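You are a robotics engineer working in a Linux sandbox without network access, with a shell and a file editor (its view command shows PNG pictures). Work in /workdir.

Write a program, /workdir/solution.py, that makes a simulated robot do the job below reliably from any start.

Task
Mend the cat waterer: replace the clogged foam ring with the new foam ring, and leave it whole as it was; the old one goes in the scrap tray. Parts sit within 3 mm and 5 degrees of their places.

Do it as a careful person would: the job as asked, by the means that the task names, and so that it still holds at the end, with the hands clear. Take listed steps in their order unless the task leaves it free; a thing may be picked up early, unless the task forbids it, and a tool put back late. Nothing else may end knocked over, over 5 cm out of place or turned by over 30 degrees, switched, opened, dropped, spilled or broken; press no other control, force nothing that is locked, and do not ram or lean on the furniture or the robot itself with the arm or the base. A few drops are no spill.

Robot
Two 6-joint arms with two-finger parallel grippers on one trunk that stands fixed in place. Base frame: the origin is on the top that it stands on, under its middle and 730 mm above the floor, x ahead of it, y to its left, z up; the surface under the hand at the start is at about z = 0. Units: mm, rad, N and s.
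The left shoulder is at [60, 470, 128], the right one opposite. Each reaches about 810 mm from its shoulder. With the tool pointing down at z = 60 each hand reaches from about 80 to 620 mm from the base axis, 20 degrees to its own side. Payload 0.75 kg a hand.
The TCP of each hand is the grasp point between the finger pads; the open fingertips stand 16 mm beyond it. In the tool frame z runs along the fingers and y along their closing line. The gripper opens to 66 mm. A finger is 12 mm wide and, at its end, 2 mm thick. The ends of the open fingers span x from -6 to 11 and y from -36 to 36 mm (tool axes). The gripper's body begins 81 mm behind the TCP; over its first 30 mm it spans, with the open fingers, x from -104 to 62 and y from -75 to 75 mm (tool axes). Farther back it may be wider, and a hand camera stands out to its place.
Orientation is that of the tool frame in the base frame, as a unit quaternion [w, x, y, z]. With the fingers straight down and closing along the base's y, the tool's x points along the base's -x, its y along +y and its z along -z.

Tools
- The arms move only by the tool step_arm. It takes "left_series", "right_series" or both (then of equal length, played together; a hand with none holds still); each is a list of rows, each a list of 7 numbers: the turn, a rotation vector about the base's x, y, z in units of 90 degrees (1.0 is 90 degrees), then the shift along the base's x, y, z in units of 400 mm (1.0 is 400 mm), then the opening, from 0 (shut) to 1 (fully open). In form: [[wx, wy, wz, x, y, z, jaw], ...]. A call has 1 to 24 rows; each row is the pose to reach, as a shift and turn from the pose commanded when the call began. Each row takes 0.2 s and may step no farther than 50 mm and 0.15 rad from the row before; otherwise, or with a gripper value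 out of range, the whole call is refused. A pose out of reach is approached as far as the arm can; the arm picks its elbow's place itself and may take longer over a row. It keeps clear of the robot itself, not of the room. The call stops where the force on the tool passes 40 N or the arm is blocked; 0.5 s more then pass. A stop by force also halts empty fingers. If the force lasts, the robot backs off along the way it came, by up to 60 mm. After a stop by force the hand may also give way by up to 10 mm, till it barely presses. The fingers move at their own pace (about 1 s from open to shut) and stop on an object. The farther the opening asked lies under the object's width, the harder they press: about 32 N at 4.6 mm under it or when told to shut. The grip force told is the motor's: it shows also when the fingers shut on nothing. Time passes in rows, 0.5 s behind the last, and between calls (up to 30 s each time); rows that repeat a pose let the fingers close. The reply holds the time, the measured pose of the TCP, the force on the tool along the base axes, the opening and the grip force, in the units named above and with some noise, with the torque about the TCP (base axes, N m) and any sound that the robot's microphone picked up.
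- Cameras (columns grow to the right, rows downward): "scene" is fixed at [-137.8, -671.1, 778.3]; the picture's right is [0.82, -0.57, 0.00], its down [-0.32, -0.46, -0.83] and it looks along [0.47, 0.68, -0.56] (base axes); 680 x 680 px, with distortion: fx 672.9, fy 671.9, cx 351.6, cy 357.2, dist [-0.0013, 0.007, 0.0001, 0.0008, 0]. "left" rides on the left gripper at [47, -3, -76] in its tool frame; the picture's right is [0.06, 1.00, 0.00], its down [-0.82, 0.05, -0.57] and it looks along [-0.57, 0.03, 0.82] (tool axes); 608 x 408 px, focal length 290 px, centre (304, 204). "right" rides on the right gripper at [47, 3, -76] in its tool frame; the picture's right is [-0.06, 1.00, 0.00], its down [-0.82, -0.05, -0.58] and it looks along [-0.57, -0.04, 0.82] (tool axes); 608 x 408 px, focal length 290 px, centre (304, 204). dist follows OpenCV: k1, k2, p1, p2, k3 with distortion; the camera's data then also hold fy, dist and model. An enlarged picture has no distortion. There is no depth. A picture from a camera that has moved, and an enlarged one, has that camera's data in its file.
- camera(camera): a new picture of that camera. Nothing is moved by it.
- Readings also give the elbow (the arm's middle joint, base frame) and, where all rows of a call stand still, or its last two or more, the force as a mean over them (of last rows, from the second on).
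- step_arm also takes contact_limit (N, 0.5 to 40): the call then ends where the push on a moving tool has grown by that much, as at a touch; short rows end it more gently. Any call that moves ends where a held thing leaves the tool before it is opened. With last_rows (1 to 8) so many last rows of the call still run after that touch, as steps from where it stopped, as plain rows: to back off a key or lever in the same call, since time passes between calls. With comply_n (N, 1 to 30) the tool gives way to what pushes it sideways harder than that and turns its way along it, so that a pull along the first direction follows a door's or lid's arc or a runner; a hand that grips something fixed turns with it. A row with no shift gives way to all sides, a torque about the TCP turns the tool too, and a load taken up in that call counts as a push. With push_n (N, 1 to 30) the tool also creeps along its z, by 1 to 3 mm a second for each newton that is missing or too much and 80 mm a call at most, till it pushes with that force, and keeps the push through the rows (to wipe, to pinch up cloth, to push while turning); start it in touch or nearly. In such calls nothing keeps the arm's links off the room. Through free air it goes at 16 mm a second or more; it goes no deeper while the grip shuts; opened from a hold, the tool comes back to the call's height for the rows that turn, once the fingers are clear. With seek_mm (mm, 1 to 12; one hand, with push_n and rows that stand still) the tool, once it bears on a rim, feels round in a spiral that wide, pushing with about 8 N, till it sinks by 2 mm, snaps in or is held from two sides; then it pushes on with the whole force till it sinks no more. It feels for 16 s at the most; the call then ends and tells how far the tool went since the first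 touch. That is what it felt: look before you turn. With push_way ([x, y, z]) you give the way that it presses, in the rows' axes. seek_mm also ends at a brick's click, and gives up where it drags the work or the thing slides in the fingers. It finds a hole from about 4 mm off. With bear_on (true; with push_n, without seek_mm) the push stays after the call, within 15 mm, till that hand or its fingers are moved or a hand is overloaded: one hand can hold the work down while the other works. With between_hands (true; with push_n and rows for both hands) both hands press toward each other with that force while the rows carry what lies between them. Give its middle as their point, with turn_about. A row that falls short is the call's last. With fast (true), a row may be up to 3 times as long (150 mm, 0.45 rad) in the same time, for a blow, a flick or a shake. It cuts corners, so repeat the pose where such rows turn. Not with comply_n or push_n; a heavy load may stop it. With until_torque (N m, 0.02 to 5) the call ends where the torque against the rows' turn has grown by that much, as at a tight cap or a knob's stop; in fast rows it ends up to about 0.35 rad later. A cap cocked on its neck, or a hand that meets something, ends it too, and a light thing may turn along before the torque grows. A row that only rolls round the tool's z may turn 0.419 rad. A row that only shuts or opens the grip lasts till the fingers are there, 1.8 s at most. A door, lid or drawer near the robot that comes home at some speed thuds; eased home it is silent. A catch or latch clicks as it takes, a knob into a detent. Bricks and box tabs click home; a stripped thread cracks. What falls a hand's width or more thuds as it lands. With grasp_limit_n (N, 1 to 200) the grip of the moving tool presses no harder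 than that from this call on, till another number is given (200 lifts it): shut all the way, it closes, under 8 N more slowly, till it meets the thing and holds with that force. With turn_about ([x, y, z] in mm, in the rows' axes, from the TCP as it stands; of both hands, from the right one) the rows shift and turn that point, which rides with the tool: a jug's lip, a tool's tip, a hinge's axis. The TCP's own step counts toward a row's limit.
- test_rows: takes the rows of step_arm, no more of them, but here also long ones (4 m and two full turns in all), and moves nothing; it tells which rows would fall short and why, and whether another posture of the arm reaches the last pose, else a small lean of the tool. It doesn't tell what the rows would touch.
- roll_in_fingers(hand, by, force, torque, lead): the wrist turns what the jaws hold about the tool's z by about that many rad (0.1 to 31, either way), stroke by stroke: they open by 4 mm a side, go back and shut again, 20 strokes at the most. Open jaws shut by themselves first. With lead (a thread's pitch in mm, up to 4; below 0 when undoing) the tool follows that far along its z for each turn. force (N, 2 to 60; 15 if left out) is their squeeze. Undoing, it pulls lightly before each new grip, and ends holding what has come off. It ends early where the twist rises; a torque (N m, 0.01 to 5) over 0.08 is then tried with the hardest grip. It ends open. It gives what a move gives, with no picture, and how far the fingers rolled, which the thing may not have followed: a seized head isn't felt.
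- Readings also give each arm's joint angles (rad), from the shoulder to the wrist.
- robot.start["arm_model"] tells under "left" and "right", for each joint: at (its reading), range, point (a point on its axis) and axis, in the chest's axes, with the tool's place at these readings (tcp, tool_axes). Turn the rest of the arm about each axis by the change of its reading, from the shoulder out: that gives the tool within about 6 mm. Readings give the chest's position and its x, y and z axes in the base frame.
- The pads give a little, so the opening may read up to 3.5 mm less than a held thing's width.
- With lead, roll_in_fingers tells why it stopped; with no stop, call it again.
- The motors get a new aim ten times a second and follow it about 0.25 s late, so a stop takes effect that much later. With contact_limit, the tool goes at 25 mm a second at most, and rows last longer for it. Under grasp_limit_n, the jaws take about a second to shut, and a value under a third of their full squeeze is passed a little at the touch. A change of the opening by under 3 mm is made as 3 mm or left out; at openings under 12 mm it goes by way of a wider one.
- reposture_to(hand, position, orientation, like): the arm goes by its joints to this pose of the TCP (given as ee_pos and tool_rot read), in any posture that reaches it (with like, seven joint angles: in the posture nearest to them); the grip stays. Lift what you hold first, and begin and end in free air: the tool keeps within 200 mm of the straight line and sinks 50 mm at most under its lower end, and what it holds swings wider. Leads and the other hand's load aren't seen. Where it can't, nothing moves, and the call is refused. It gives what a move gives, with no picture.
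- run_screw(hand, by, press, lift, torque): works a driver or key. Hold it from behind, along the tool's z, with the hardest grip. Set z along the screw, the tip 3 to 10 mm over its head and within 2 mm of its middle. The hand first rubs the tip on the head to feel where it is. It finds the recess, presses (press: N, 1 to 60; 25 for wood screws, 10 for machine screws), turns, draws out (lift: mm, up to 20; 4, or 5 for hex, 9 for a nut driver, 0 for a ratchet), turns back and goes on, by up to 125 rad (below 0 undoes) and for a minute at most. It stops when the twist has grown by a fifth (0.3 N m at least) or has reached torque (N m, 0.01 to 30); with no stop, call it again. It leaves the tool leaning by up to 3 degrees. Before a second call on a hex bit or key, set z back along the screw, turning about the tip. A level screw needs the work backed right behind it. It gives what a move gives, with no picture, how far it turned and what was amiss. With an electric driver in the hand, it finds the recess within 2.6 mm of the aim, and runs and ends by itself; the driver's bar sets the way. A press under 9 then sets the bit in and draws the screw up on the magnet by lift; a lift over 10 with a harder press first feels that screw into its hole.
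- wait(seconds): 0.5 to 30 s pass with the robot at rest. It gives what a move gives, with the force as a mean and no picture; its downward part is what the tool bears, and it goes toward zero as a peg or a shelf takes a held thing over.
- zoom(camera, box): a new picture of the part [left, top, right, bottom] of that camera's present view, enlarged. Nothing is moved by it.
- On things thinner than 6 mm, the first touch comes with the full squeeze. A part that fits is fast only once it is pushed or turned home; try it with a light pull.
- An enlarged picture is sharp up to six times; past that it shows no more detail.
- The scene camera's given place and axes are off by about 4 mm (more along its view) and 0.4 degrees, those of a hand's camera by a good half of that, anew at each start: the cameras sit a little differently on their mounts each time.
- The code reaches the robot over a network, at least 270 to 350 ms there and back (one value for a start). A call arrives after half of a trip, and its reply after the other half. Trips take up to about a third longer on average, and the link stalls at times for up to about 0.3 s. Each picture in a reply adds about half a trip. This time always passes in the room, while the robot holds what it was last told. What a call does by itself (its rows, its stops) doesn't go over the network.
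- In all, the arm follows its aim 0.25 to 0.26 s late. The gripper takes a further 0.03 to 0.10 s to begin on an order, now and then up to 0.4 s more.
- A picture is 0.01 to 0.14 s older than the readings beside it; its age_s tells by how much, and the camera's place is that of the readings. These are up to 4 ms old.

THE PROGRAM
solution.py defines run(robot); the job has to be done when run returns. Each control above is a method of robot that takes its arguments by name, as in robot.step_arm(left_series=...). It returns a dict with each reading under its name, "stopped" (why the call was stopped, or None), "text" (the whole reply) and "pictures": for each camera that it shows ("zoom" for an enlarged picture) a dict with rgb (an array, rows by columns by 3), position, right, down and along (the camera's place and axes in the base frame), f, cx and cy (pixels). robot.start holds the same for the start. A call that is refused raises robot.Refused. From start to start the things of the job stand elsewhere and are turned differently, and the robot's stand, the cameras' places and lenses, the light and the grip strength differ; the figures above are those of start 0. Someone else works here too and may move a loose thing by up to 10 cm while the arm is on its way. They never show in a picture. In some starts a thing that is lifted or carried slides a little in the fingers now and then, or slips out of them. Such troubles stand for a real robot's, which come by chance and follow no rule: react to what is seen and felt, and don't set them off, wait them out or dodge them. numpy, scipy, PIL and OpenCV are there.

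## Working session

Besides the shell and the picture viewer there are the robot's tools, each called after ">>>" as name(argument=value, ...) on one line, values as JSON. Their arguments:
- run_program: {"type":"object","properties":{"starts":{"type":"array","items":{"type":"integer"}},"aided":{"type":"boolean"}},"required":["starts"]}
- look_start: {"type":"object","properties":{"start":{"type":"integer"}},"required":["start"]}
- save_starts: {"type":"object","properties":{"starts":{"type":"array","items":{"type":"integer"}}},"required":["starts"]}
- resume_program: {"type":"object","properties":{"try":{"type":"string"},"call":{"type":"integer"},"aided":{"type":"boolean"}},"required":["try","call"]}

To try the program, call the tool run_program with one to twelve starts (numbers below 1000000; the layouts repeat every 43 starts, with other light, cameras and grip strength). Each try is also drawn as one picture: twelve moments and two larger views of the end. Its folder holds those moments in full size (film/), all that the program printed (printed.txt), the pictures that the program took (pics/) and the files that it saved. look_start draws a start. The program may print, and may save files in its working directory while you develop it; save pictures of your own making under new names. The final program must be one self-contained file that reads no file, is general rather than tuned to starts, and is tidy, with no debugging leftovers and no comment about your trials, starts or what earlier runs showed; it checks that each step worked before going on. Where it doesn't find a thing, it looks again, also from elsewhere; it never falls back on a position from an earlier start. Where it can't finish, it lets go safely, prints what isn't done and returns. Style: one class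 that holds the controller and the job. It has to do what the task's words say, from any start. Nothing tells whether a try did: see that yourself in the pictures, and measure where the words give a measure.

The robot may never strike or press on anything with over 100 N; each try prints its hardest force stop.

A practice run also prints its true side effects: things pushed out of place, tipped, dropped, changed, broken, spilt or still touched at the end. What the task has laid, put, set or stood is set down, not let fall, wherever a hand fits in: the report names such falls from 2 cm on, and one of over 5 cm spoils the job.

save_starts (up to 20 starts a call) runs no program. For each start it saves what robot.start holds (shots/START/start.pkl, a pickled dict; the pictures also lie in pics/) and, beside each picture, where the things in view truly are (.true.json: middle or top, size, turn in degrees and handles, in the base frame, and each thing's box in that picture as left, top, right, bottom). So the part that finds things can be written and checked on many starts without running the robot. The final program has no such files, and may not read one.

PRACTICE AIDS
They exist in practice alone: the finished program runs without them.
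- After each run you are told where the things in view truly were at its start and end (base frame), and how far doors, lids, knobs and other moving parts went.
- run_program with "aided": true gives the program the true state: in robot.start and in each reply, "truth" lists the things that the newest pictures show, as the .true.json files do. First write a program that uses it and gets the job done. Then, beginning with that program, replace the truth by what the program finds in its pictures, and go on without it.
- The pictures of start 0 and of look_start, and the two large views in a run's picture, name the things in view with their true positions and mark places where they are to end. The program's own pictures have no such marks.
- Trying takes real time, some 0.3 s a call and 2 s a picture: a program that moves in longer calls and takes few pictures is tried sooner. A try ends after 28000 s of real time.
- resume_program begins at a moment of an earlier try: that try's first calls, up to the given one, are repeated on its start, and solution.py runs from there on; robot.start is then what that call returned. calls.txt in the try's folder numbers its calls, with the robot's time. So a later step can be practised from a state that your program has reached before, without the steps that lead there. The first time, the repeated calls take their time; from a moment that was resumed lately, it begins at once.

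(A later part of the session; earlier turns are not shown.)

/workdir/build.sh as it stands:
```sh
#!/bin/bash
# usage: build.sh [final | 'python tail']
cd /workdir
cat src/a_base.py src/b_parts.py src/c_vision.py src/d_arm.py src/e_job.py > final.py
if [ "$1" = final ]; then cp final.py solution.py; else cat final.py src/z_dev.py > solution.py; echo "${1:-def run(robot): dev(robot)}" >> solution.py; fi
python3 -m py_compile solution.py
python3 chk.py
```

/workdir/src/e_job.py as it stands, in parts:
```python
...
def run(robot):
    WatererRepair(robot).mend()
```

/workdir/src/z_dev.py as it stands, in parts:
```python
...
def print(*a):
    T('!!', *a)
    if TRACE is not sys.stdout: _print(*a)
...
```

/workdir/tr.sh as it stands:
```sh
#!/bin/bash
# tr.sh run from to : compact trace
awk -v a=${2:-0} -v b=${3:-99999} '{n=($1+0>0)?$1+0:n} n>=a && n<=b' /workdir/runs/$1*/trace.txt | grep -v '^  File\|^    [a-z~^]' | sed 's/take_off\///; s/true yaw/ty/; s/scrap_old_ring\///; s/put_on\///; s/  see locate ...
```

```bash
cd /workdir && cat > cb.py <<'EOF'
import glob,re,sys,subprocess
for d in sorted(glob.glob('runs/0[2-9][0-9]_start*')):
    if d[5:8] not in sys.argv[1:]: continue
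    t=subprocess.run(['./tr.sh',d[5:],'0','999'],capture_output=True,text=True).stdout
    r=[(int(m[0]),float(m[1].split()[-1])) for m in re.findall(r'(\d+) see carbon filter \[[^\]]*\] \[([^\]]*)\] q 0\.[5-9]',t)]
    print(d[5:], ' '.join(f'{(a+60)%60-30:.1f}' for n,a in r))
EOF
python3 cb.py 041 051 053 055
```

```text
041_start53 -0.2 -0.1 -0.2 0.2 0.2 0.2 -0.6 -0.2
041_start54 -1.2 -1.1 -1.7 -1.2
041_start55 0.1 0.3 0.1 0.3 0.2 0.4 0.7 0.1
041_start56 -0.3 -0.3 -0.8 -0.8 -0.9 -0.7 0.1 -0.5
041_start57 -1.3 -1.1 -1.6 -1.7 -1.9 -1.7 -1.2 -1.3
041_start58 -0.1 0.1 0.2 0.5 0.2 0.4 0.0 0.1
041_start59 1.6 1.7 1.8 1.1 1.0 1.3 1.8 1.7
041_start60 -0.2 -0.2 -0.4 -0.2 -0.3 -0.2 -0.2 -0.2
041_start61 -0.5 -0.5 -0.1 -0.3 -0.3 -0.2 -0.5 -0.6
041_start62 0.4 0.4 0.0 0.6 0.4 0.7 0.5 0.3
041_start63 -0.9 -0.8 -0.8 0.1 -0.1 -0.1 -0.3 -0.5
041_start64 -1.2 -1.0 -1.1 -1.1 -1.9 -2.1 -1.8 -1.3 -1.2
051_start65 0.1 0.1 -0.2 0.0 -0.1 -0.1 0.1 0.1 0.1 0.2
051_start66 0.0 0.0 -0.2 -0.3 -0.4 -0.3 -0.2 -0.1
051_start67 0.8 0.9 0.7 0.4 0.2 0.6 0.8 1.1
051_start68 -0.6 -0.4 -0.1 -0.7 -0.7 -0.7 -0.3 -0.8
051_start69 -1.1 -0.9 -0.3 -0.3 -1.1 -1.3 -1.1 -1.2 -1.2 -0.8
051_start70 -1.4 -1.3 -1.6 -1.6 -1.6 -1.5 -0.5 -1.1
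051_start71 0.3 0.4 0.6 0.0 -0.1 0.0 0.0 0.0 0.5
051_start72 -0.5 -0.4 -3.4 -0.3 -0.3 -0.4 -0.3 -0.3 -0.4
051_start73 0.9 0.8 0.2 0.2 0.4 0.2 3.2 0.7
051_start74 -1.3 -1.1 -1.3 -1.3 -1.5 -1.3 -0.9 -1.4
051_start75 0.6 0.8 0.5 0.4
051_start76 1.5 1.6 1.6 1.5 1.4 1.6 -3.1 1.6
053_start77 -0.6 -0.6 -0.8 -0.3 -0.3 -0.3 -0.7 -0.3
053_start78 -1.0 -1.0 -0.6 -0.6 -0.7 -0.6 -1.5 -1.5 -1.1
053_start79 0.5 0.3 0.4 0.3 0.3 0.6 -0.3 0.4
053_start80 -0.4 -0.3 -0.5 -0.3 -0.5 -0.5 0.5 -0.3
053_start81 1.0 0.9 1.0 2.2 2.3 2.2 1.9 -3.4 0.0
053_start82 1.8 1.8 1.1 2.1 2.0 2.0 1.8 1.8
053_start83 -0.3 -0.3 -1.0 -0.5
053_start84 -0.2 -0.3 -0.4 -0.7 -0.9 -0.7 -0.8 -0.5
053_start85 -1.4 -1.2 -1.2 -0.9 -0.9 -0.8 -1.3 -1.3 6.5 6.5 6.6 6.7 6.8 6.8 7.2 -1.0 -1.5
053_start86 0.4 0.4 0.0 0.2 0.3 0.3 0.4 0.6
053_start87 -1.0 -1.0 -1.1 -0.6 -0.7 -0.5 -1.5 -1.0
053_start88 -0.2 -0.1 -0.6 -0.6 -0.6 -0.6 -0.2 -0.3
055_start100 1.7 1.7 1.4 1.8 1.8 2.2 9.1 1.6
055_start89 0.8 0.9 1.8 1.2 1.2 1.7 1.4 0.5 0.7
055_start90 -0.5 -0.3 -0.1 0.3 0.1 0.4 -0.7 -0.1
055_start91 0.2 0.3 0.7 0.5 0.4 0.5 0.4 0.3
055_start92 -0.6 -0.5 -1.3 -1.2 0.3 0.3 -0.2 0.2 -3.6 -3.6 -0.3
055_start93 0.2 0.2 0.1 0.6 0.4 0.5 0.3 0.3
055_start94 -0.9 -0.7 -1.1 -0.7 -0.7 -0.7 -0.4 -0.7
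055_start95 -0.8 -0.8 -1.1 -1.1 -0.9 -0.9 -1.0 -1.1 -0.7
055_start96 0.3 0.4 0.6 0.4 0.3 0.5 0.3 0.5
055_start97 4.7 5.0 9.2 5.2 5.1 5.0 4.8 4.8 7.9
055_start98 -0.1 0.0 -1.1 0.1 0.0 0.1 0.2 0.0
055_start99 -1.3 -1.3 3.9 -1.3 -1.5 -1.4 -1.3 -1.1 -1.1
```

```bash
cd /workdir && sed -n 1,126p src/z_dev.py
```

```text
# ================================================================ development harness (not part of the final file)
import pickle, sys, traceback, json, time
np.set_printoptions(precision=1, suppress=True, linewidth=220)
TRACE = open('trace.txt', 'w') if not globals().get('OFFLINE') else sys.stdout
_print = print
def T(*a): _print(*a, file=TRACE, flush=True)
def print(*a):
    T('!!', *a)
    if TRACE is not sys.stdout: _print(*a)
class Break(BaseException): pass
class Tape:
    brk = False
    """Logs every call; first replays the calls of an earlier run from its log."""
    def __init__(s, robot, replay=None, upto=0):
        s.r, s.log, s.n, s.upto, s.truth, s.last = robot, [], 0, upto, {}, None
        s.Refused = getattr(robot, 'Refused', KeyError)
        s.old = pickle.load(open(f'/workdir/runs/{replay}/log.pkl', 'rb')) if replay else None
        s.start = s.keep('start', {}, s.thaw(s.old[0][2]) if replay else dict(robot.start))
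    def thaw(s, r):
        r = dict(r); r['pictures'] = {k: {**p, 'rgb': cv2.imdecode(p['png'], 1)} for k, p in r.get('pictures', {}).items()}; return r
    def keep(s, name, kw, r):
        o = dict(r); o['pictures'] = {k: {**{a: b for a, b in p.items() if a != 'rgb'}, 'png': p['png'] if 'png' in p else cv2.imencode('.png', np.asarray(p['rgb'], np.uint8))[1]} for k, p in (r.get('pictures') or {}).items()}
        s.log.append((name, kw, o))
        if 'left_ee_pos' in r: s.last = r
        if o['pictures']: s.truth = {t['name']: t for t in r.get('truth') or []}
        return r
    def __getattr__(s, name):
        def call(**kw):
            if s.brk and s.n == s.upto: s.brk = False; raise Break()
            s.n += 1
            if s.old and s.n <= s.upto:
                if s.n >= len(s.old): raise SystemExit('end of log')
                assert s.old[s.n][0] == name, (s.n, s.old[s.n][0], name)
                return s.keep(name, s.old[s.n][1], s.thaw(s.old[s.n][2]))
            if s.r is None: raise SystemExit('end of replay')
            return s.keep(name, kw, getattr(s.r, name)(**kw))
        return call
    def save(s): pickle.dump(s.log, open('log.pkl', 'wb'))
def instrument(job, tape):
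    g = globals(); depth = [0]
    def where(): return '/'.join(f.name for f in traceback.extract_stack() if f.name in vars(WatererRepair) and f.name not in ('mend', 'send', 'attempt'))
    send = job.send
    def traced(arm, aims, **kw):
        try: return send(arm, aims, **kw)
        finally:
            r = tape.last; extra = [l for l in r['text'].split('\n') if not l.startswith(('left_', 'right_', 'time', 'chest', 'stopped')) and 'joints allow' not in l]
            T(tape.n, arm.name[0].upper(), where(), arm.pose[:3, 3], 'F', r.get(arm.name + '_mean force') or r[arm.name + '_force'], 'gap', arm.gap, r[arm.name + '_grip_force'], (r['stopped'] or '').replace('stopped in ', '').replace('the force on the tool changed by as much as was asked', 'touch')[:60], *extra)
    job.send = traced
    def wrap(name):
        f = g[name]
        def w(view, shape, *a, **k):
            depth[0] += 1
            try: pose, q = f(view, shape, *a, **k)
            finally: depth[0] -= 1
            if not depth[0]:
                t = next((t for n, t in tape.truth.items() if shape.name in n and 'leaflet' not in n), None); e = ''
                if t and 'centre' in t:
                    ref = next((p for p in job.parts if p.name == shape.name), job.basin)
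                    e = 'err %s true yaw %s tilt %s' % (placed(pose, np.array([0, 0, (ref.foot + ref.top) / 2])) - t['centre'], t.get('yaw'), t.get('tilt'))
                T(tape.n, '  see', name, shape.name, pose[:3, 3], np.degrees([-pose[1, 2], pose[0, 2], heading(pose)]), 'q %.2f' % q, e)
                if g.get('SEEN') is not None: SEEN.append((tape.n, SimpleNamespace(**vars(view[0] if isinstance(view, list) else view)), shape, pose, q, a, k))
            return pose, q
        g[name] = w
    wrap('locate'); wrap('refine')
    lf = g['locate_fallen']
    def lf2(views, part, *a):
        depth[0] += 1
        try: out = lf(views, part, *a)
        finally: depth[0] -= 1
        t = next((t for n, t in tape.truth.items() if part.name in n), None)
        T(tape.n, '  locate_fallen', part.name, [(placed(p, np.array([0, 0, (part.foot + part.top) / 2])), round(tilt(p) / DEG)) for p in out], t and (t['centre'], t.get('tilt')))
        return out
    g['locate_fallen'] = lf2
def dev(robot, replay=None, upto=0, body=None, after=None):
    tape = Tape(robot, replay, upto); job = WatererRepair(tape); instrument(job, tape); globals()['JOB'] = job
    tape.brk = bool(after)
    try:
        try: (body or WatererRepair.mend)(job)
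        except Break: after(job, tape)
    except Exception: T(traceback.format_exc()[-1500:]); print(traceback.format_exc()[-120:])
    finally:
        if robot is not None: tape.save()
    for a in job.arms: T(a.name, 'skew', a.skew * 1e3, 'mount', a.mount)
    print('calls', tape.n, 'time', tape.last['time'])
    return job

def mishaps(plan):
    """plan: {(part name, nth lift): (dx, dy, height of lowest point or None, lean deg, yaw deg)}: the hand drops the part there"""
    def body(job):
        let_up, count = job.let_up, {}
        def hook():
            let_up()
            for arm in job.arms:
                part = arm.holds
                if part is None or not any(f.name == 'grasp' for f in traceback.extract_stack()): continue
                count[part.name] = count.get(part.name, 0) + 1
                what = plan.get((part.name, count[part.name]))
                if not what: continue
                dx, dy, z, lean, yaw = what
                goal = moved(arm.pose, (dx, dy, 0))
                if lean: goal = hand_pose(goal[:3, 3], outward(arm, goal[:3, 3]) + yaw * DEG, lean * DEG)
                job.move(arm, goal)
                if z: job.move(arm, moved(goal, (0, 0, z - lowest(part, goal @ arm.held))), step=10)
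                print('DROP', part.name, what)
                arm.holds = None; job.set_jaw(arm, 66); job.move(arm, moved(arm.pose, (0, 0, 60))); arm.holds = part; job.note_slip(arm)
        job.let_up = hook; job.mend()
    return body

def drops(count_of, salt=0):
    def body(job):
        rng = np.random.default_rng(salt + int(abs(sum(job.robot.start['left_ee_pos'] + job.robot.start['right_ee_pos'])) * 10)); let_up, count = job.let_up, {}
        pairs = [(p.name, n) for p in job.parts[4:] for n in (0, 1)] + [('clogged foam ring', 0), ('new foam ring', 1)]
        plan = {pairs[i]: rng.uniform(0, 1) for i in rng.choice(len(pairs), count_of, replace=False)}
        def hook():
            let_up(); arm = job.left; part = arm.holds; names = [f.name for f in traceback.extract_stack()]
            if part is None or 'grasp' not in names or 'stand_up' in names: return
            f = plan.pop((part.name, int('put_on' in names)), None)
            if f is None: return
            to = job.basin.pose if 'put_on' in names else job.scrap if part is job.old_ring else job.free_spot(part, [arm])
            job.move(arm, moved(arm.pose, f * between(arm.pose, to)[:3] * [1, 1, 0]))
            print('DROP', part.name, 'on' if 'put_on' in names else 'off', between(job.basin.pose, arm.pose)[:2].round())
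            arm.holds = None; job.set_jaw(arm, 66); job.move(arm, moved(arm.pose, (0, 0, 40))); arm.holds = part; job.note_slip(arm)
        job.let_up = hook; job.mend()
    return body
```

```bash
cd /workdir && ./build.sh 'def run(robot): dev(robot, body=drops(3, 7))' && tail -2 solution.py && ls runs | tail -3
```

```text
    dev(robot, r, 0, go)
def run(robot): dev(robot, body=drops(3, 7))
055_start97
055_start98
055_start99
```

>>> run_program(starts=[77,80,82,85,88,90,93,96], aided=true)

```text
start 77: the program ran to its end; ended at 820 s after 339 calls; force stops 0; side effects: none; picture: runs/056_start77/film.png
truly, at the start (base frame, mm): new foam ring middle [250.0, -52.0, 25.0], turned 59.0 degrees; filter tray middle [360.0, 150.0, 77.0], turned -90.0 degrees; carbon filter middle [360.0, 150.0, 77.0], turned -90.0 degrees; steel top middle [360.0, 150.0, 91.0], turned -90.0 degrees; riser tube middle [360.0, 150.0, 90.0], turned -90.0 degrees; flower spout middle [360.0, 150.0, 131.0], turned -90.0 degrees; scrap top [310.0, 420.0, 13.0], turned -90.0 degrees; red shorts middle [304.0, -429.0, 34.0], its own corners (two of the hem, then the upper outer ends) [[258.0, -419.0, 1.0], [267.0, -548.0, 1.0], [371.0, -547.0, 5.0], [397.0, -399.0, 2.0]], the middle of its top edge [324.0, -505.0, 1.0], 18% lying open; scrap tray middle [310.0, 420.0, 22.0], turned -90.0 degrees; waterer basin middle [360.0, 150.0, 44.0], turned -90.0 degrees; grey project board middle [360.0, 150.0, 5.0], turned -90.0 degrees; address label middle [240.0, 660.0, 77.0], turned -90.0 degrees; cat waterer leaflet middle [657.0, 150.0, 133.0], turned -90.0 degrees; label feeder middle [266.0, 660.0, 40.0], turned -90.0 degrees
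truly, at the end (base frame, mm): filter tray middle [361.0, 150.0, 77.0], turned -92.0 degrees; carbon filter middle [333.0, 165.0, 127.0], turned -90.0 degrees; steel top middle [453.0, 317.0, 27.0], turned -89.0 degrees; riser tube middle [360.0, 150.0, 90.0], turned -91.0 degrees; flower spout middle [115.0, 103.0, 14.0], turned 32.0 degrees; clogged foam ring middle [308.0, 419.0, 29.0], turned -90.0 degrees; scrap top [310.0, 420.0, 13.0], turned -90.0 degrees; red shorts middle [304.0, -429.0, 34.0], its own corners (two of the hem, then the upper outer ends) [[258.0, -419.0, 1.0], [267.0, -548.0, 1.0], [371.0, -547.0, 5.0], [397.0, -399.0, 2.0]], the middle of its top edge [324.0, -505.0, 1.0], 18% lying open; scrap tray middle [310.0, 420.0, 22.0], turned -90.0 degrees; waterer basin middle [360.0, 150.0, 44.0], turned -90.0 degrees; grey project board middle [360.0, 150.0, 5.0], turned -90.0 degrees; address label middle [240.0, 660.0, 77.0], turned -90.0 degrees; cat waterer leaflet middle [657.0, 150.0, 133.0], turned -90.0 degrees; label feeder middle [266.0, 660.0, 40.0], turned -90.0 degrees
DROP flower spout off [-212.  -38.]
The flower spout slipped from the fingers.
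The flower spout has fallen over.
DROP filter tray off [-190.   73.]
The filter tray slipped from the fingers.
DROP carbon filter on [-16.  19.]
The carbon filter slipped from the fingers.
Stopped, since the filter tray was not found. Not done: put on the carbon filter; put on the steel top; put on the flower spout; take the hands clear.
calls 339 time 819.7

start 80: the program ran to its end; ended at 937 s after 395 calls; force stops 0; side effects: none; picture: runs/056_start80/film.png
truly, at the start (base frame, mm): new foam ring middle [224.0, -85.0, 25.0], turned 117.0 degrees; filter tray middle [360.0, 200.0, 77.0], turned -90.0 degrees; carbon filter middle [360.0, 200.0, 77.0], turned -90.0 degrees; steel top middle [360.0, 200.0, 91.0], turned -90.0 degrees; riser tube middle [360.0, 200.0, 90.0], turned -90.0 degrees; flower spout middle [360.0, 200.0, 131.0], turned -90.0 degrees; scrap top [310.0, 470.0, 13.0], turned -90.0 degrees; scrap tray middle [310.0, 470.0, 22.0], turned -90.0 degrees; red shorts middle [304.0, -379.0, 34.0], its own corners (two of the hem, then the upper outer ends) [[258.0, -369.0, 1.0], [267.0, -498.0, 1.0], [371.0, -497.0, 5.0], [397.0, -349.0, 2.0]], the middle of its top edge [324.0, -455.0, 1.0], 18% lying open; address label middle [240.0, 710.0, 77.0], turned -90.0 degrees; waterer basin middle [360.0, 200.0, 44.0], turned -90.0 degrees; label feeder middle [266.0, 710.0, 40.0], turned -90.0 degrees; grey project board middle [360.0, 200.0, 5.0], turned -90.0 degrees; toy fish middle [97.0, 665.0, 13.0], turned -5.0 degrees
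truly, at the end (base frame, mm): filter tray middle [362.0, 200.0, 77.0], turned -111.0 degrees; carbon filter middle [361.0, 200.0, 77.0], turned -90.0 degrees; steel top middle [362.0, 200.0, 91.0], turned -90.0 degrees; flower spout middle [361.0, 200.0, 131.0], turned -90.0 degrees; clogged foam ring middle [312.0, 468.0, 29.0], turned -92.0 degrees; scrap top [310.0, 470.0, 13.0], turned -90.0 degrees; scrap tray middle [310.0, 470.0, 22.0], turned -90.0 degrees; red shorts middle [304.0, -379.0, 34.0], its own corners (two of the hem, then the upper outer ends) [[258.0, -369.0, 1.0], [267.0, -498.0, 1.0], [371.0, -497.0, 5.0], [397.0, -349.0, 2.0]], the middle of its top edge [324.0, -455.0, 1.0], 18% lying open; address label middle [240.0, 710.0, 77.0], turned -90.0 degrees; waterer basin middle [361.0, 200.0, 44.0], turned -91.0 degrees; label feeder middle [266.0, 710.0, 40.0], turned -90.0 degrees; grey project board middle [360.0, 200.0, 5.0], turned -90.0 degrees; toy fish middle [97.0, 665.0, 13.0], turned -5.0 degrees
DROP steel top off [34. 53.]
The steel top slipped from the fingers.
The steel top has fallen over.
DROP carbon filter off [-108.  124.]
The carbon filter slipped from the fingers.
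DROP filter tray on [ -19. -113.]
The filter tray slipped from the fingers.
The filter tray has fallen over.
The waterer is mended.
calls 395 time 936.5

start 82: the program ran to its end; ended at 1097 s after 448 calls; force stops 0; side effects: none; picture: runs/056_start82/film.png
truly, at the start (base frame, mm): new foam ring middle [286.0, -26.0, 25.0], turned 176.0 degrees; filter tray middle [360.0, 150.0, 77.0], turned -90.0 degrees; carbon filter middle [360.0, 150.0, 77.0], turned -90.0 degrees; steel top middle [360.0, 150.0, 91.0], turned -90.0 degrees; riser tube middle [360.0, 150.0, 90.0], turned -90.0 degrees; flower spout middle [360.0, 150.0, 131.0], turned -90.0 degrees; scrap top [310.0, 420.0, 13.0], turned -90.0 degrees; scrap tray middle [310.0, 420.0, 22.0], turned -90.0 degrees; red shorts middle [304.0, -429.0, 34.0], its own corners (two of the hem, then the upper outer ends) [[258.0, -419.0, 1.0], [267.0, -548.0, 1.0], [371.0, -547.0, 5.0], [397.0, -399.0, 2.0]], the middle of its top edge [324.0, -505.0, 1.0], 18% lying open; address label middle [240.0, 660.0, 77.0], turned -90.0 degrees; waterer basin middle [360.0, 150.0, 44.0], turned -90.0 degrees; label feeder middle [266.0, 660.0, 40.0], turned -90.0 degrees; grey project board middle [360.0, 150.0, 5.0], turned -90.0 degrees; toy fish middle [97.0, 615.0, 13.0], turned -5.0 degrees; treat box middle [98.0, 705.0, 18.0], turned -87.0 degrees; pate can middle [-5.0, 615.0, 17.0], turned -90.0 degrees
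truly, at the end (base frame, mm): filter tray middle [361.0, 150.0, 77.0], turned -89.0 degrees; carbon filter middle [361.0, 151.0, 77.0], turned -90.0 degrees; steel top middle [361.0, 150.0, 91.0], turned -90.0 degrees; flower spout middle [360.0, 151.0, 131.0], turned -90.0 degrees; clogged foam ring middle [312.0, 420.0, 29.0], turned -92.0 degrees; scrap top [310.0, 420.0, 13.0], turned -90.0 degrees; scrap tray middle [310.0, 420.0, 22.0], turned -90.0 degrees; red shorts middle [304.0, -429.0, 34.0], its own corners (two of the hem, then the upper outer ends) [[258.0, -419.0, 1.0], [267.0, -548.0, 1.0], [371.0, -547.0, 5.0], [397.0, -399.0, 2.0]], the middle of its top edge [324.0, -505.0, 1.0], 18% lying open; address label middle [240.0, 660.0, 77.0], turned -90.0 degrees; waterer basin middle [360.0, 151.0, 44.0], turned -91.0 degrees; label feeder middle [266.0, 660.0, 40.0], turned -90.0 degrees; grey project board middle [360.0, 150.0, 5.0], turned -90.0 degrees; toy fish middle [97.0, 615.0, 13.0], turned -5.0 degrees
The filter tray slipped from the fingers.
DROP new foam ring on [ -51. -130.]
The new foam ring slipped from the fingers.
DROP carbon filter on [-48.  50.]
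The carbon filter slipped from the fingers.
The carbon filter has fallen over.
The carbon filter slipped from the fingers.
The carbon filter has fallen over.
The fingers met something on their way round the carbon filter.
The carbon filter has fallen over.
DROP flower spout on [-56. -30.]
The flower spout slipped from the fingers.
The waterer is mended.
calls 448 time 1096.5

start 85: the program ran to its end; ended at 1078 s after 464 calls; force stops 0; side effects: none; picture: runs/056_start85/film.png
truly, at the start (base frame, mm): new foam ring middle [277.0, -59.0, 25.0], turned 25.0 degrees; filter tray middle [360.0, 150.0, 77.0], turned -90.0 degrees; carbon filter middle [360.0, 150.0, 77.0], turned -90.0 degrees; steel top middle [360.0, 150.0, 91.0], turned -90.0 degrees; riser tube middle [360.0, 150.0, 90.0], turned -90.0 degrees; flower spout middle [360.0, 150.0, 131.0], turned -90.0 degrees; scrap top [310.0, 420.0, 13.0], turned -90.0 degrees; red shorts middle [304.0, -429.0, 34.0], its own corners (two of the hem, then the upper outer ends) [[258.0, -419.0, 1.0], [267.0, -548.0, 1.0], [371.0, -547.0, 5.0], [397.0, -399.0, 2.0]], the middle of its top edge [324.0, -505.0, 1.0], 18% lying open; waterer basin middle [360.0, 150.0, 44.0], turned -90.0 degrees; scrap tray middle [310.0, 420.0, 22.0], turned -90.0 degrees; grey project board middle [360.0, 150.0, 5.0], turned -90.0 degrees; cat waterer leaflet middle [657.0, 150.0, 133.0], turned -90.0 degrees
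truly, at the end (base frame, mm): filter tray middle [361.0, 151.0, 77.0], turned -104.0 degrees; carbon filter middle [362.0, 151.0, 77.0], turned -89.0 degrees; steel top middle [361.0, 150.0, 91.0], turned -91.0 degrees; flower spout middle [361.0, 152.0, 131.0], turned -90.0 degrees; clogged foam ring middle [309.0, 417.0, 29.0], turned -91.0 degrees; scrap top [310.0, 420.0, 13.0], turned -90.0 degrees; red shorts middle [304.0, -429.0, 34.0], its own corners (two of the hem, then the upper outer ends) [[258.0, -419.0, 1.0], [267.0, -548.0, 1.0], [371.0, -547.0, 5.0], [397.0, -399.0, 2.0]], the middle of its top edge [324.0, -505.0, 1.0], 18% lying open; waterer basin middle [361.0, 152.0, 44.0], turned -91.0 degrees; scrap tray middle [310.0, 420.0, 22.0], turned -90.0 degrees; grey project board middle [360.0, 150.0, 5.0], turned -90.0 degrees; cat waterer leaflet middle [657.0, 150.0, 133.0], turned -90.0 degrees
DROP carbon filter off [-192.   20.]
The carbon filter slipped from the fingers.
DROP filter tray off [-70.  71.]
The filter tray slipped from the fingers.
The filter tray has fallen over.
The new foam ring is no longer where it was.
DROP riser tube on [3. 1.]
The riser tube slipped from the fingers.
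The carbon filter is not in its place.
The waterer is mended.
calls 464 time 1077.3

start 88: the program ran to its end; ended at 1083 s after 438 calls; force stops 0; side effects: none; picture: runs/056_start88/film.png
truly, at the start (base frame, mm): new foam ring middle [229.0, -66.0, 25.0], turned 131.0 degrees; filter tray middle [360.0, 150.0, 77.0], turned -90.0 degrees; carbon filter middle [360.0, 150.0, 77.0], turned -90.0 degrees; steel top middle [360.0, 150.0, 91.0], turned -90.0 degrees; riser tube middle [360.0, 150.0, 90.0], turned -90.0 degrees; flower spout middle [360.0, 150.0, 131.0], turned -90.0 degrees; scrap top [310.0, 420.0, 13.0], turned -90.0 degrees; scrap tray middle [310.0, 420.0, 22.0], turned -90.0 degrees; red shorts middle [304.0, -429.0, 34.0], its own corners (two of the hem, then the upper outer ends) [[258.0, -419.0, 1.0], [267.0, -548.0, 1.0], [371.0, -547.0, 5.0], [397.0, -399.0, 2.0]], the middle of its top edge [324.0, -505.0, 1.0], 18% lying open; waterer basin middle [360.0, 150.0, 44.0], turned -90.0 degrees; grey project board middle [360.0, 150.0, 5.0], turned -90.0 degrees; cat waterer leaflet middle [657.0, 150.0, 133.0], turned -90.0 degrees; label feeder middle [266.0, 660.0, 40.0], turned -90.0 degrees
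truly, at the end (base frame, mm): filter tray middle [361.0, 150.0, 77.0], turned -110.0 degrees; carbon filter middle [361.0, 151.0, 77.0], turned -90.0 degrees; steel top middle [362.0, 150.0, 91.0], turned -90.0 degrees; flower spout middle [361.0, 150.0, 131.0], turned -90.0 degrees; clogged foam ring middle [310.0, 419.0, 29.0], turned -92.0 degrees; scrap top [310.0, 420.0, 13.0], turned -90.0 degrees; scrap tray middle [310.0, 420.0, 22.0], turned -90.0 degrees; red shorts middle [304.0, -429.0, 34.0], its own corners (two of the hem, then the upper outer ends) [[258.0, -419.0, 1.0], [267.0, -548.0, 1.0], [371.0, -547.0, 5.0], [397.0, -399.0, 2.0]], the middle of its top edge [324.0, -505.0, 1.0], 18% lying open; waterer basin middle [361.0, 150.0, 44.0], turned -90.0 degrees; grey project board middle [360.0, 150.0, 5.0], turned -90.0 degrees; cat waterer leaflet middle [657.0, 150.0, 133.0], turned -90.0 degrees; label feeder middle [266.0, 660.0, 40.0], turned -90.0 degrees
truly, parts that move: small brown carton back wall turns from 90 (shut) to 0 (open) degrees: 178 at the start, 178 to 178 on the way, 178 at the end
DROP flower spout off [-175.  -86.]
The flower spout slipped from the fingers.
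The flower spout has fallen over.
DROP steel top off [ 73. 120.]
The steel top slipped from the fingers.
The steel top has fallen over.
DROP filter tray off [-23.  21.]
The filter tray slipped from the fingers.
The filter tray has fallen over.
The new foam ring is no longer where it was.
The waterer is mended.
calls 438 time 1082.6

start 90: the program ran to its end; ended at 913 s after 374 calls; force stops 0; side effects: none; picture: runs/056_start90/film.png
truly, at the start (base frame, mm): new foam ring middle [247.0, 18.0, 25.0], turned 178.0 degrees; filter tray middle [360.0, 150.0, 77.0], turned -90.0 degrees; carbon filter middle [360.0, 150.0, 77.0], turned -90.0 degrees; steel top middle [360.0, 150.0, 91.0], turned -90.0 degrees; riser tube middle [360.0, 150.0, 90.0], turned -90.0 degrees; flower spout middle [360.0, 150.0, 131.0], turned -90.0 degrees; scrap top [310.0, 420.0, 13.0], turned -90.0 degrees; red shorts middle [304.0, -429.0, 34.0], its own corners (two of the hem, then the upper outer ends) [[258.0, -419.0, 1.0], [267.0, -548.0, 1.0], [371.0, -547.0, 5.0], [397.0, -399.0, 2.0]], the middle of its top edge [324.0, -505.0, 1.0], 18% lying open; scrap tray middle [310.0, 420.0, 22.0], turned -90.0 degrees; address label middle [240.0, 660.0, 77.0], turned -90.0 degrees; label feeder middle [266.0, 660.0, 40.0], turned -90.0 degrees; waterer basin middle [360.0, 150.0, 44.0], turned -90.0 degrees; toy fish middle [97.0, 615.0, 13.0], turned -5.0 degrees; grey project board middle [360.0, 150.0, 5.0], turned -90.0 degrees
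truly, at the end (base frame, mm): filter tray middle [360.0, 151.0, 77.0], turned -90.0 degrees; carbon filter middle [362.0, 151.0, 77.0], turned -90.0 degrees; steel top middle [361.0, 150.0, 91.0], turned -90.0 degrees; flower spout middle [360.0, 150.0, 131.0], turned -90.0 degrees; clogged foam ring middle [310.0, 419.0, 29.0], turned -93.0 degrees; scrap top [310.0, 420.0, 13.0], turned -90.0 degrees; red shorts middle [304.0, -429.0, 34.0], its own corners (two of the hem, then the upper outer ends) [[258.0, -419.0, 1.0], [267.0, -548.0, 1.0], [371.0, -547.0, 5.0], [397.0, -399.0, 2.0]], the middle of its top edge [324.0, -505.0, 1.0], 18% lying open; scrap tray middle [310.0, 420.0, 22.0], turned -90.0 degrees; address label middle [240.0, 660.0, 77.0], turned -90.0 degrees; label feeder middle [266.0, 660.0, 40.0], turned -90.0 degrees; waterer basin middle [360.0, 150.0, 44.0], turned -91.0 degrees; toy fish middle [97.0, 615.0, 13.0], turned -5.0 degrees; grey project board middle [360.0, 150.0, 5.0], turned -90.0 degrees
DROP new foam ring on [-102. -127.]
The new foam ring slipped from the fingers.
DROP riser tube on [-69. -31.]
The riser tube slipped from the fingers.
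DROP filter tray on [-82.  82.]
The filter tray slipped from the fingers.
The filter tray has fallen over.
The waterer is mended.
calls 374 time 912.3

start 93: the program ran to its end; ended at 598 s after 261 calls; force stops 0; side effects: none; picture: runs/056_start93/film.png
truly, at the start (base frame, mm): new foam ring middle [245.0, -12.0, 25.0], turned -108.0 degrees; filter tray middle [360.0, 150.0, 77.0], turned -90.0 degrees; steel top middle [360.0, 150.0, 91.0], turned -90.0 degrees; flower spout middle [360.0, 150.0, 131.0], turned -90.0 degrees; scrap top [310.0, 420.0, 13.0], turned -90.0 degrees; red shorts middle [304.0, -429.0, 34.0], its own corners (two of the hem, then the upper outer ends) [[258.0, -419.0, 1.0], [267.0, -548.0, 1.0], [371.0, -547.0, 5.0], [397.0, -399.0, 2.0]], the middle of its top edge [324.0, -505.0, 1.0], 18% lying open; scrap tray middle [310.0, 420.0, 22.0], turned -90.0 degrees; address label middle [240.0, 660.0, 77.0], turned -90.0 degrees; label feeder middle [266.0, 660.0, 40.0], turned -90.0 degrees; waterer basin middle [360.0, 150.0, 44.0], turned -90.0 degrees; grey project board middle [360.0, 150.0, 5.0], turned -90.0 degrees; toy fish middle [97.0, 615.0, 13.0], turned -5.0 degrees
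truly, at the end (base frame, mm): new foam ring middle [360.0, 151.0, 31.0], turned -105.0 degrees; filter tray middle [227.0, 282.0, 27.0], turned -88.0 degrees; carbon filter middle [102.0, 172.0, 14.0], turned -90.0 degrees; steel top middle [457.0, 319.0, 27.0], turned -90.0 degrees; cordless pump middle [360.0, 150.0, 38.0], turned -90.0 degrees; riser tube middle [64.0, 48.0, 16.0], turned -100.0 degrees; flower spout middle [443.0, 475.0, 23.0], turned -89.0 degrees; clogged foam ring middle [311.0, 419.0, 29.0], turned 108.0 degrees; scrap top [310.0, 420.0, 13.0], turned -90.0 degrees; red shorts middle [304.0, -429.0, 34.0], its own corners (two of the hem, then the upper outer ends) [[258.0, -419.0, 1.0], [267.0, -548.0, 1.0], [371.0, -547.0, 5.0], [397.0, -399.0, 2.0]], the middle of its top edge [324.0, -505.0, 1.0], 18% lying open; scrap tray middle [310.0, 420.0, 22.0], turned -90.0 degrees; address label middle [240.0, 660.0, 77.0], turned -90.0 degrees; label feeder middle [266.0, 660.0, 40.0], turned -90.0 degrees; waterer basin middle [360.0, 150.0, 44.0], turned -90.0 degrees; grey project board middle [360.0, 150.0, 5.0], turned -90.0 degrees
DROP carbon filter off [-190.   14.]
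The carbon filter slipped from the fingers.
DROP clogged foam ring off [-19. 103.]
The clogged foam ring slipped from the fingers.
DROP riser tube on [-203. -109.]
The riser tube slipped from the fingers.
The left hand fell short of its aim.
The left hand fell short of its aim.
The left hand fell short of its aim.
The left hand fell short of its aim.
The left hand fell short of its aim.
Stopped, since a step failed again and again. Not done: put on the riser tube; put on the filter tray; put on the carbon filter; put on the steel top; put on the flower spout; take the hands clear.
calls 261 time 597.4

start 96: the program ran to its end; ended at 810 s after 313 calls; force stops 0; side effects: none; picture: runs/056_start96/film.png
truly, at the start (base frame, mm): new foam ring middle [248.0, -3.0, 25.0], turned 36.0 degrees; filter tray middle [360.0, 200.0, 77.0], turned -90.0 degrees; carbon filter middle [360.0, 200.0, 77.0], turned -90.0 degrees; steel top middle [360.0, 200.0, 91.0], turned -90.0 degrees; riser tube middle [360.0, 200.0, 90.0], turned -90.0 degrees; flower spout middle [360.0, 200.0, 131.0], turned -90.0 degrees; scrap top [310.0, 470.0, 13.0], turned -90.0 degrees; scrap tray middle [310.0, 470.0, 22.0], turned -90.0 degrees; red shorts middle [304.0, -379.0, 34.0], its own corners (two of the hem, then the upper outer ends) [[258.0, -369.0, 1.0], [267.0, -498.0, 1.0], [371.0, -497.0, 5.0], [397.0, -349.0, 2.0]], the middle of its top edge [324.0, -455.0, 1.0], 18% lying open; waterer basin middle [360.0, 200.0, 44.0], turned -90.0 degrees; grey project board middle [360.0, 200.0, 5.0], turned -90.0 degrees; address label middle [240.0, 710.0, 77.0], turned -90.0 degrees; label feeder middle [266.0, 710.0, 40.0], turned -90.0 degrees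; toy fish middle [97.0, 665.0, 13.0], turned -5.0 degrees; cat waterer leaflet middle [657.0, 200.0, 133.0], turned -90.0 degrees
truly, at the end (base frame, mm): new foam ring middle [248.0, -3.0, 25.0], turned 36.0 degrees; filter tray middle [227.0, 326.0, 27.0], turned -90.0 degrees; carbon filter middle [102.0, 221.0, 14.0], turned -90.0 degrees; steel top middle [454.0, 371.0, 27.0], turned 158.0 degrees; cordless pump middle [363.0, 198.0, 38.0], turned -90.0 degrees; riser tube middle [334.0, 27.0, 25.0], turned 27.0 degrees; flower spout middle [115.0, 82.0, 14.0], turned -91.0 degrees; clogged foam ring middle [362.0, 198.0, 31.0], turned -91.0 degrees; scrap top [310.0, 470.0, 13.0], turned -90.0 degrees; scrap tray middle [310.0, 470.0, 22.0], turned -90.0 degrees; red shorts middle [304.0, -379.0, 34.0], its own corners (two of the hem, then the upper outer ends) [[258.0, -369.0, 1.0], [267.0, -498.0, 1.0], [371.0, -497.0, 5.0], [397.0, -349.0, 2.0]], the middle of its top edge [324.0, -455.0, 1.0], 18% lying open; waterer basin middle [360.0, 200.0, 44.0], turned -90.0 degrees; grey project board middle [360.0, 200.0, 5.0], turned -90.0 degrees; address label middle [240.0, 710.0, 77.0], turned -90.0 degrees; label feeder middle [266.0, 710.0, 40.0], turned -90.0 degrees; toy fish middle [97.0, 665.0, 13.0], turned -5.0 degrees
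DROP steel top off [25. 42.]
The steel top slipped from the fingers.
The steel top is no longer where it was.
The steel top is no longer where it was.
The steel top is no longer where it was.
The steel top is no longer where it was.
The steel top has fallen over.
DROP filter tray off [ 4. -3.]
The filter tray slipped from the fingers.
DROP riser tube off [  -1. -108.]
The riser tube slipped from the fingers.
The riser tube has fallen over.
The left arm does not reach that far.
The riser tube has fallen over.
The left arm does not reach that far.
The riser tube has fallen over.
The left arm does not reach that far.
The riser tube has fallen over.
The left arm does not reach that far.
The riser tube has fallen over.
The left arm does not reach that far.
Stopped, since a step failed again and again. Not done: take off the riser tube; put the clogged foam ring in the scrap tray; see that the pump sits; put on the new foam ring; put on the riser tube; put on the filter tray; put on the carbon filter; put on the steel top; put on the flower spout; take the hands clear.
calls 313 time 809.8
```

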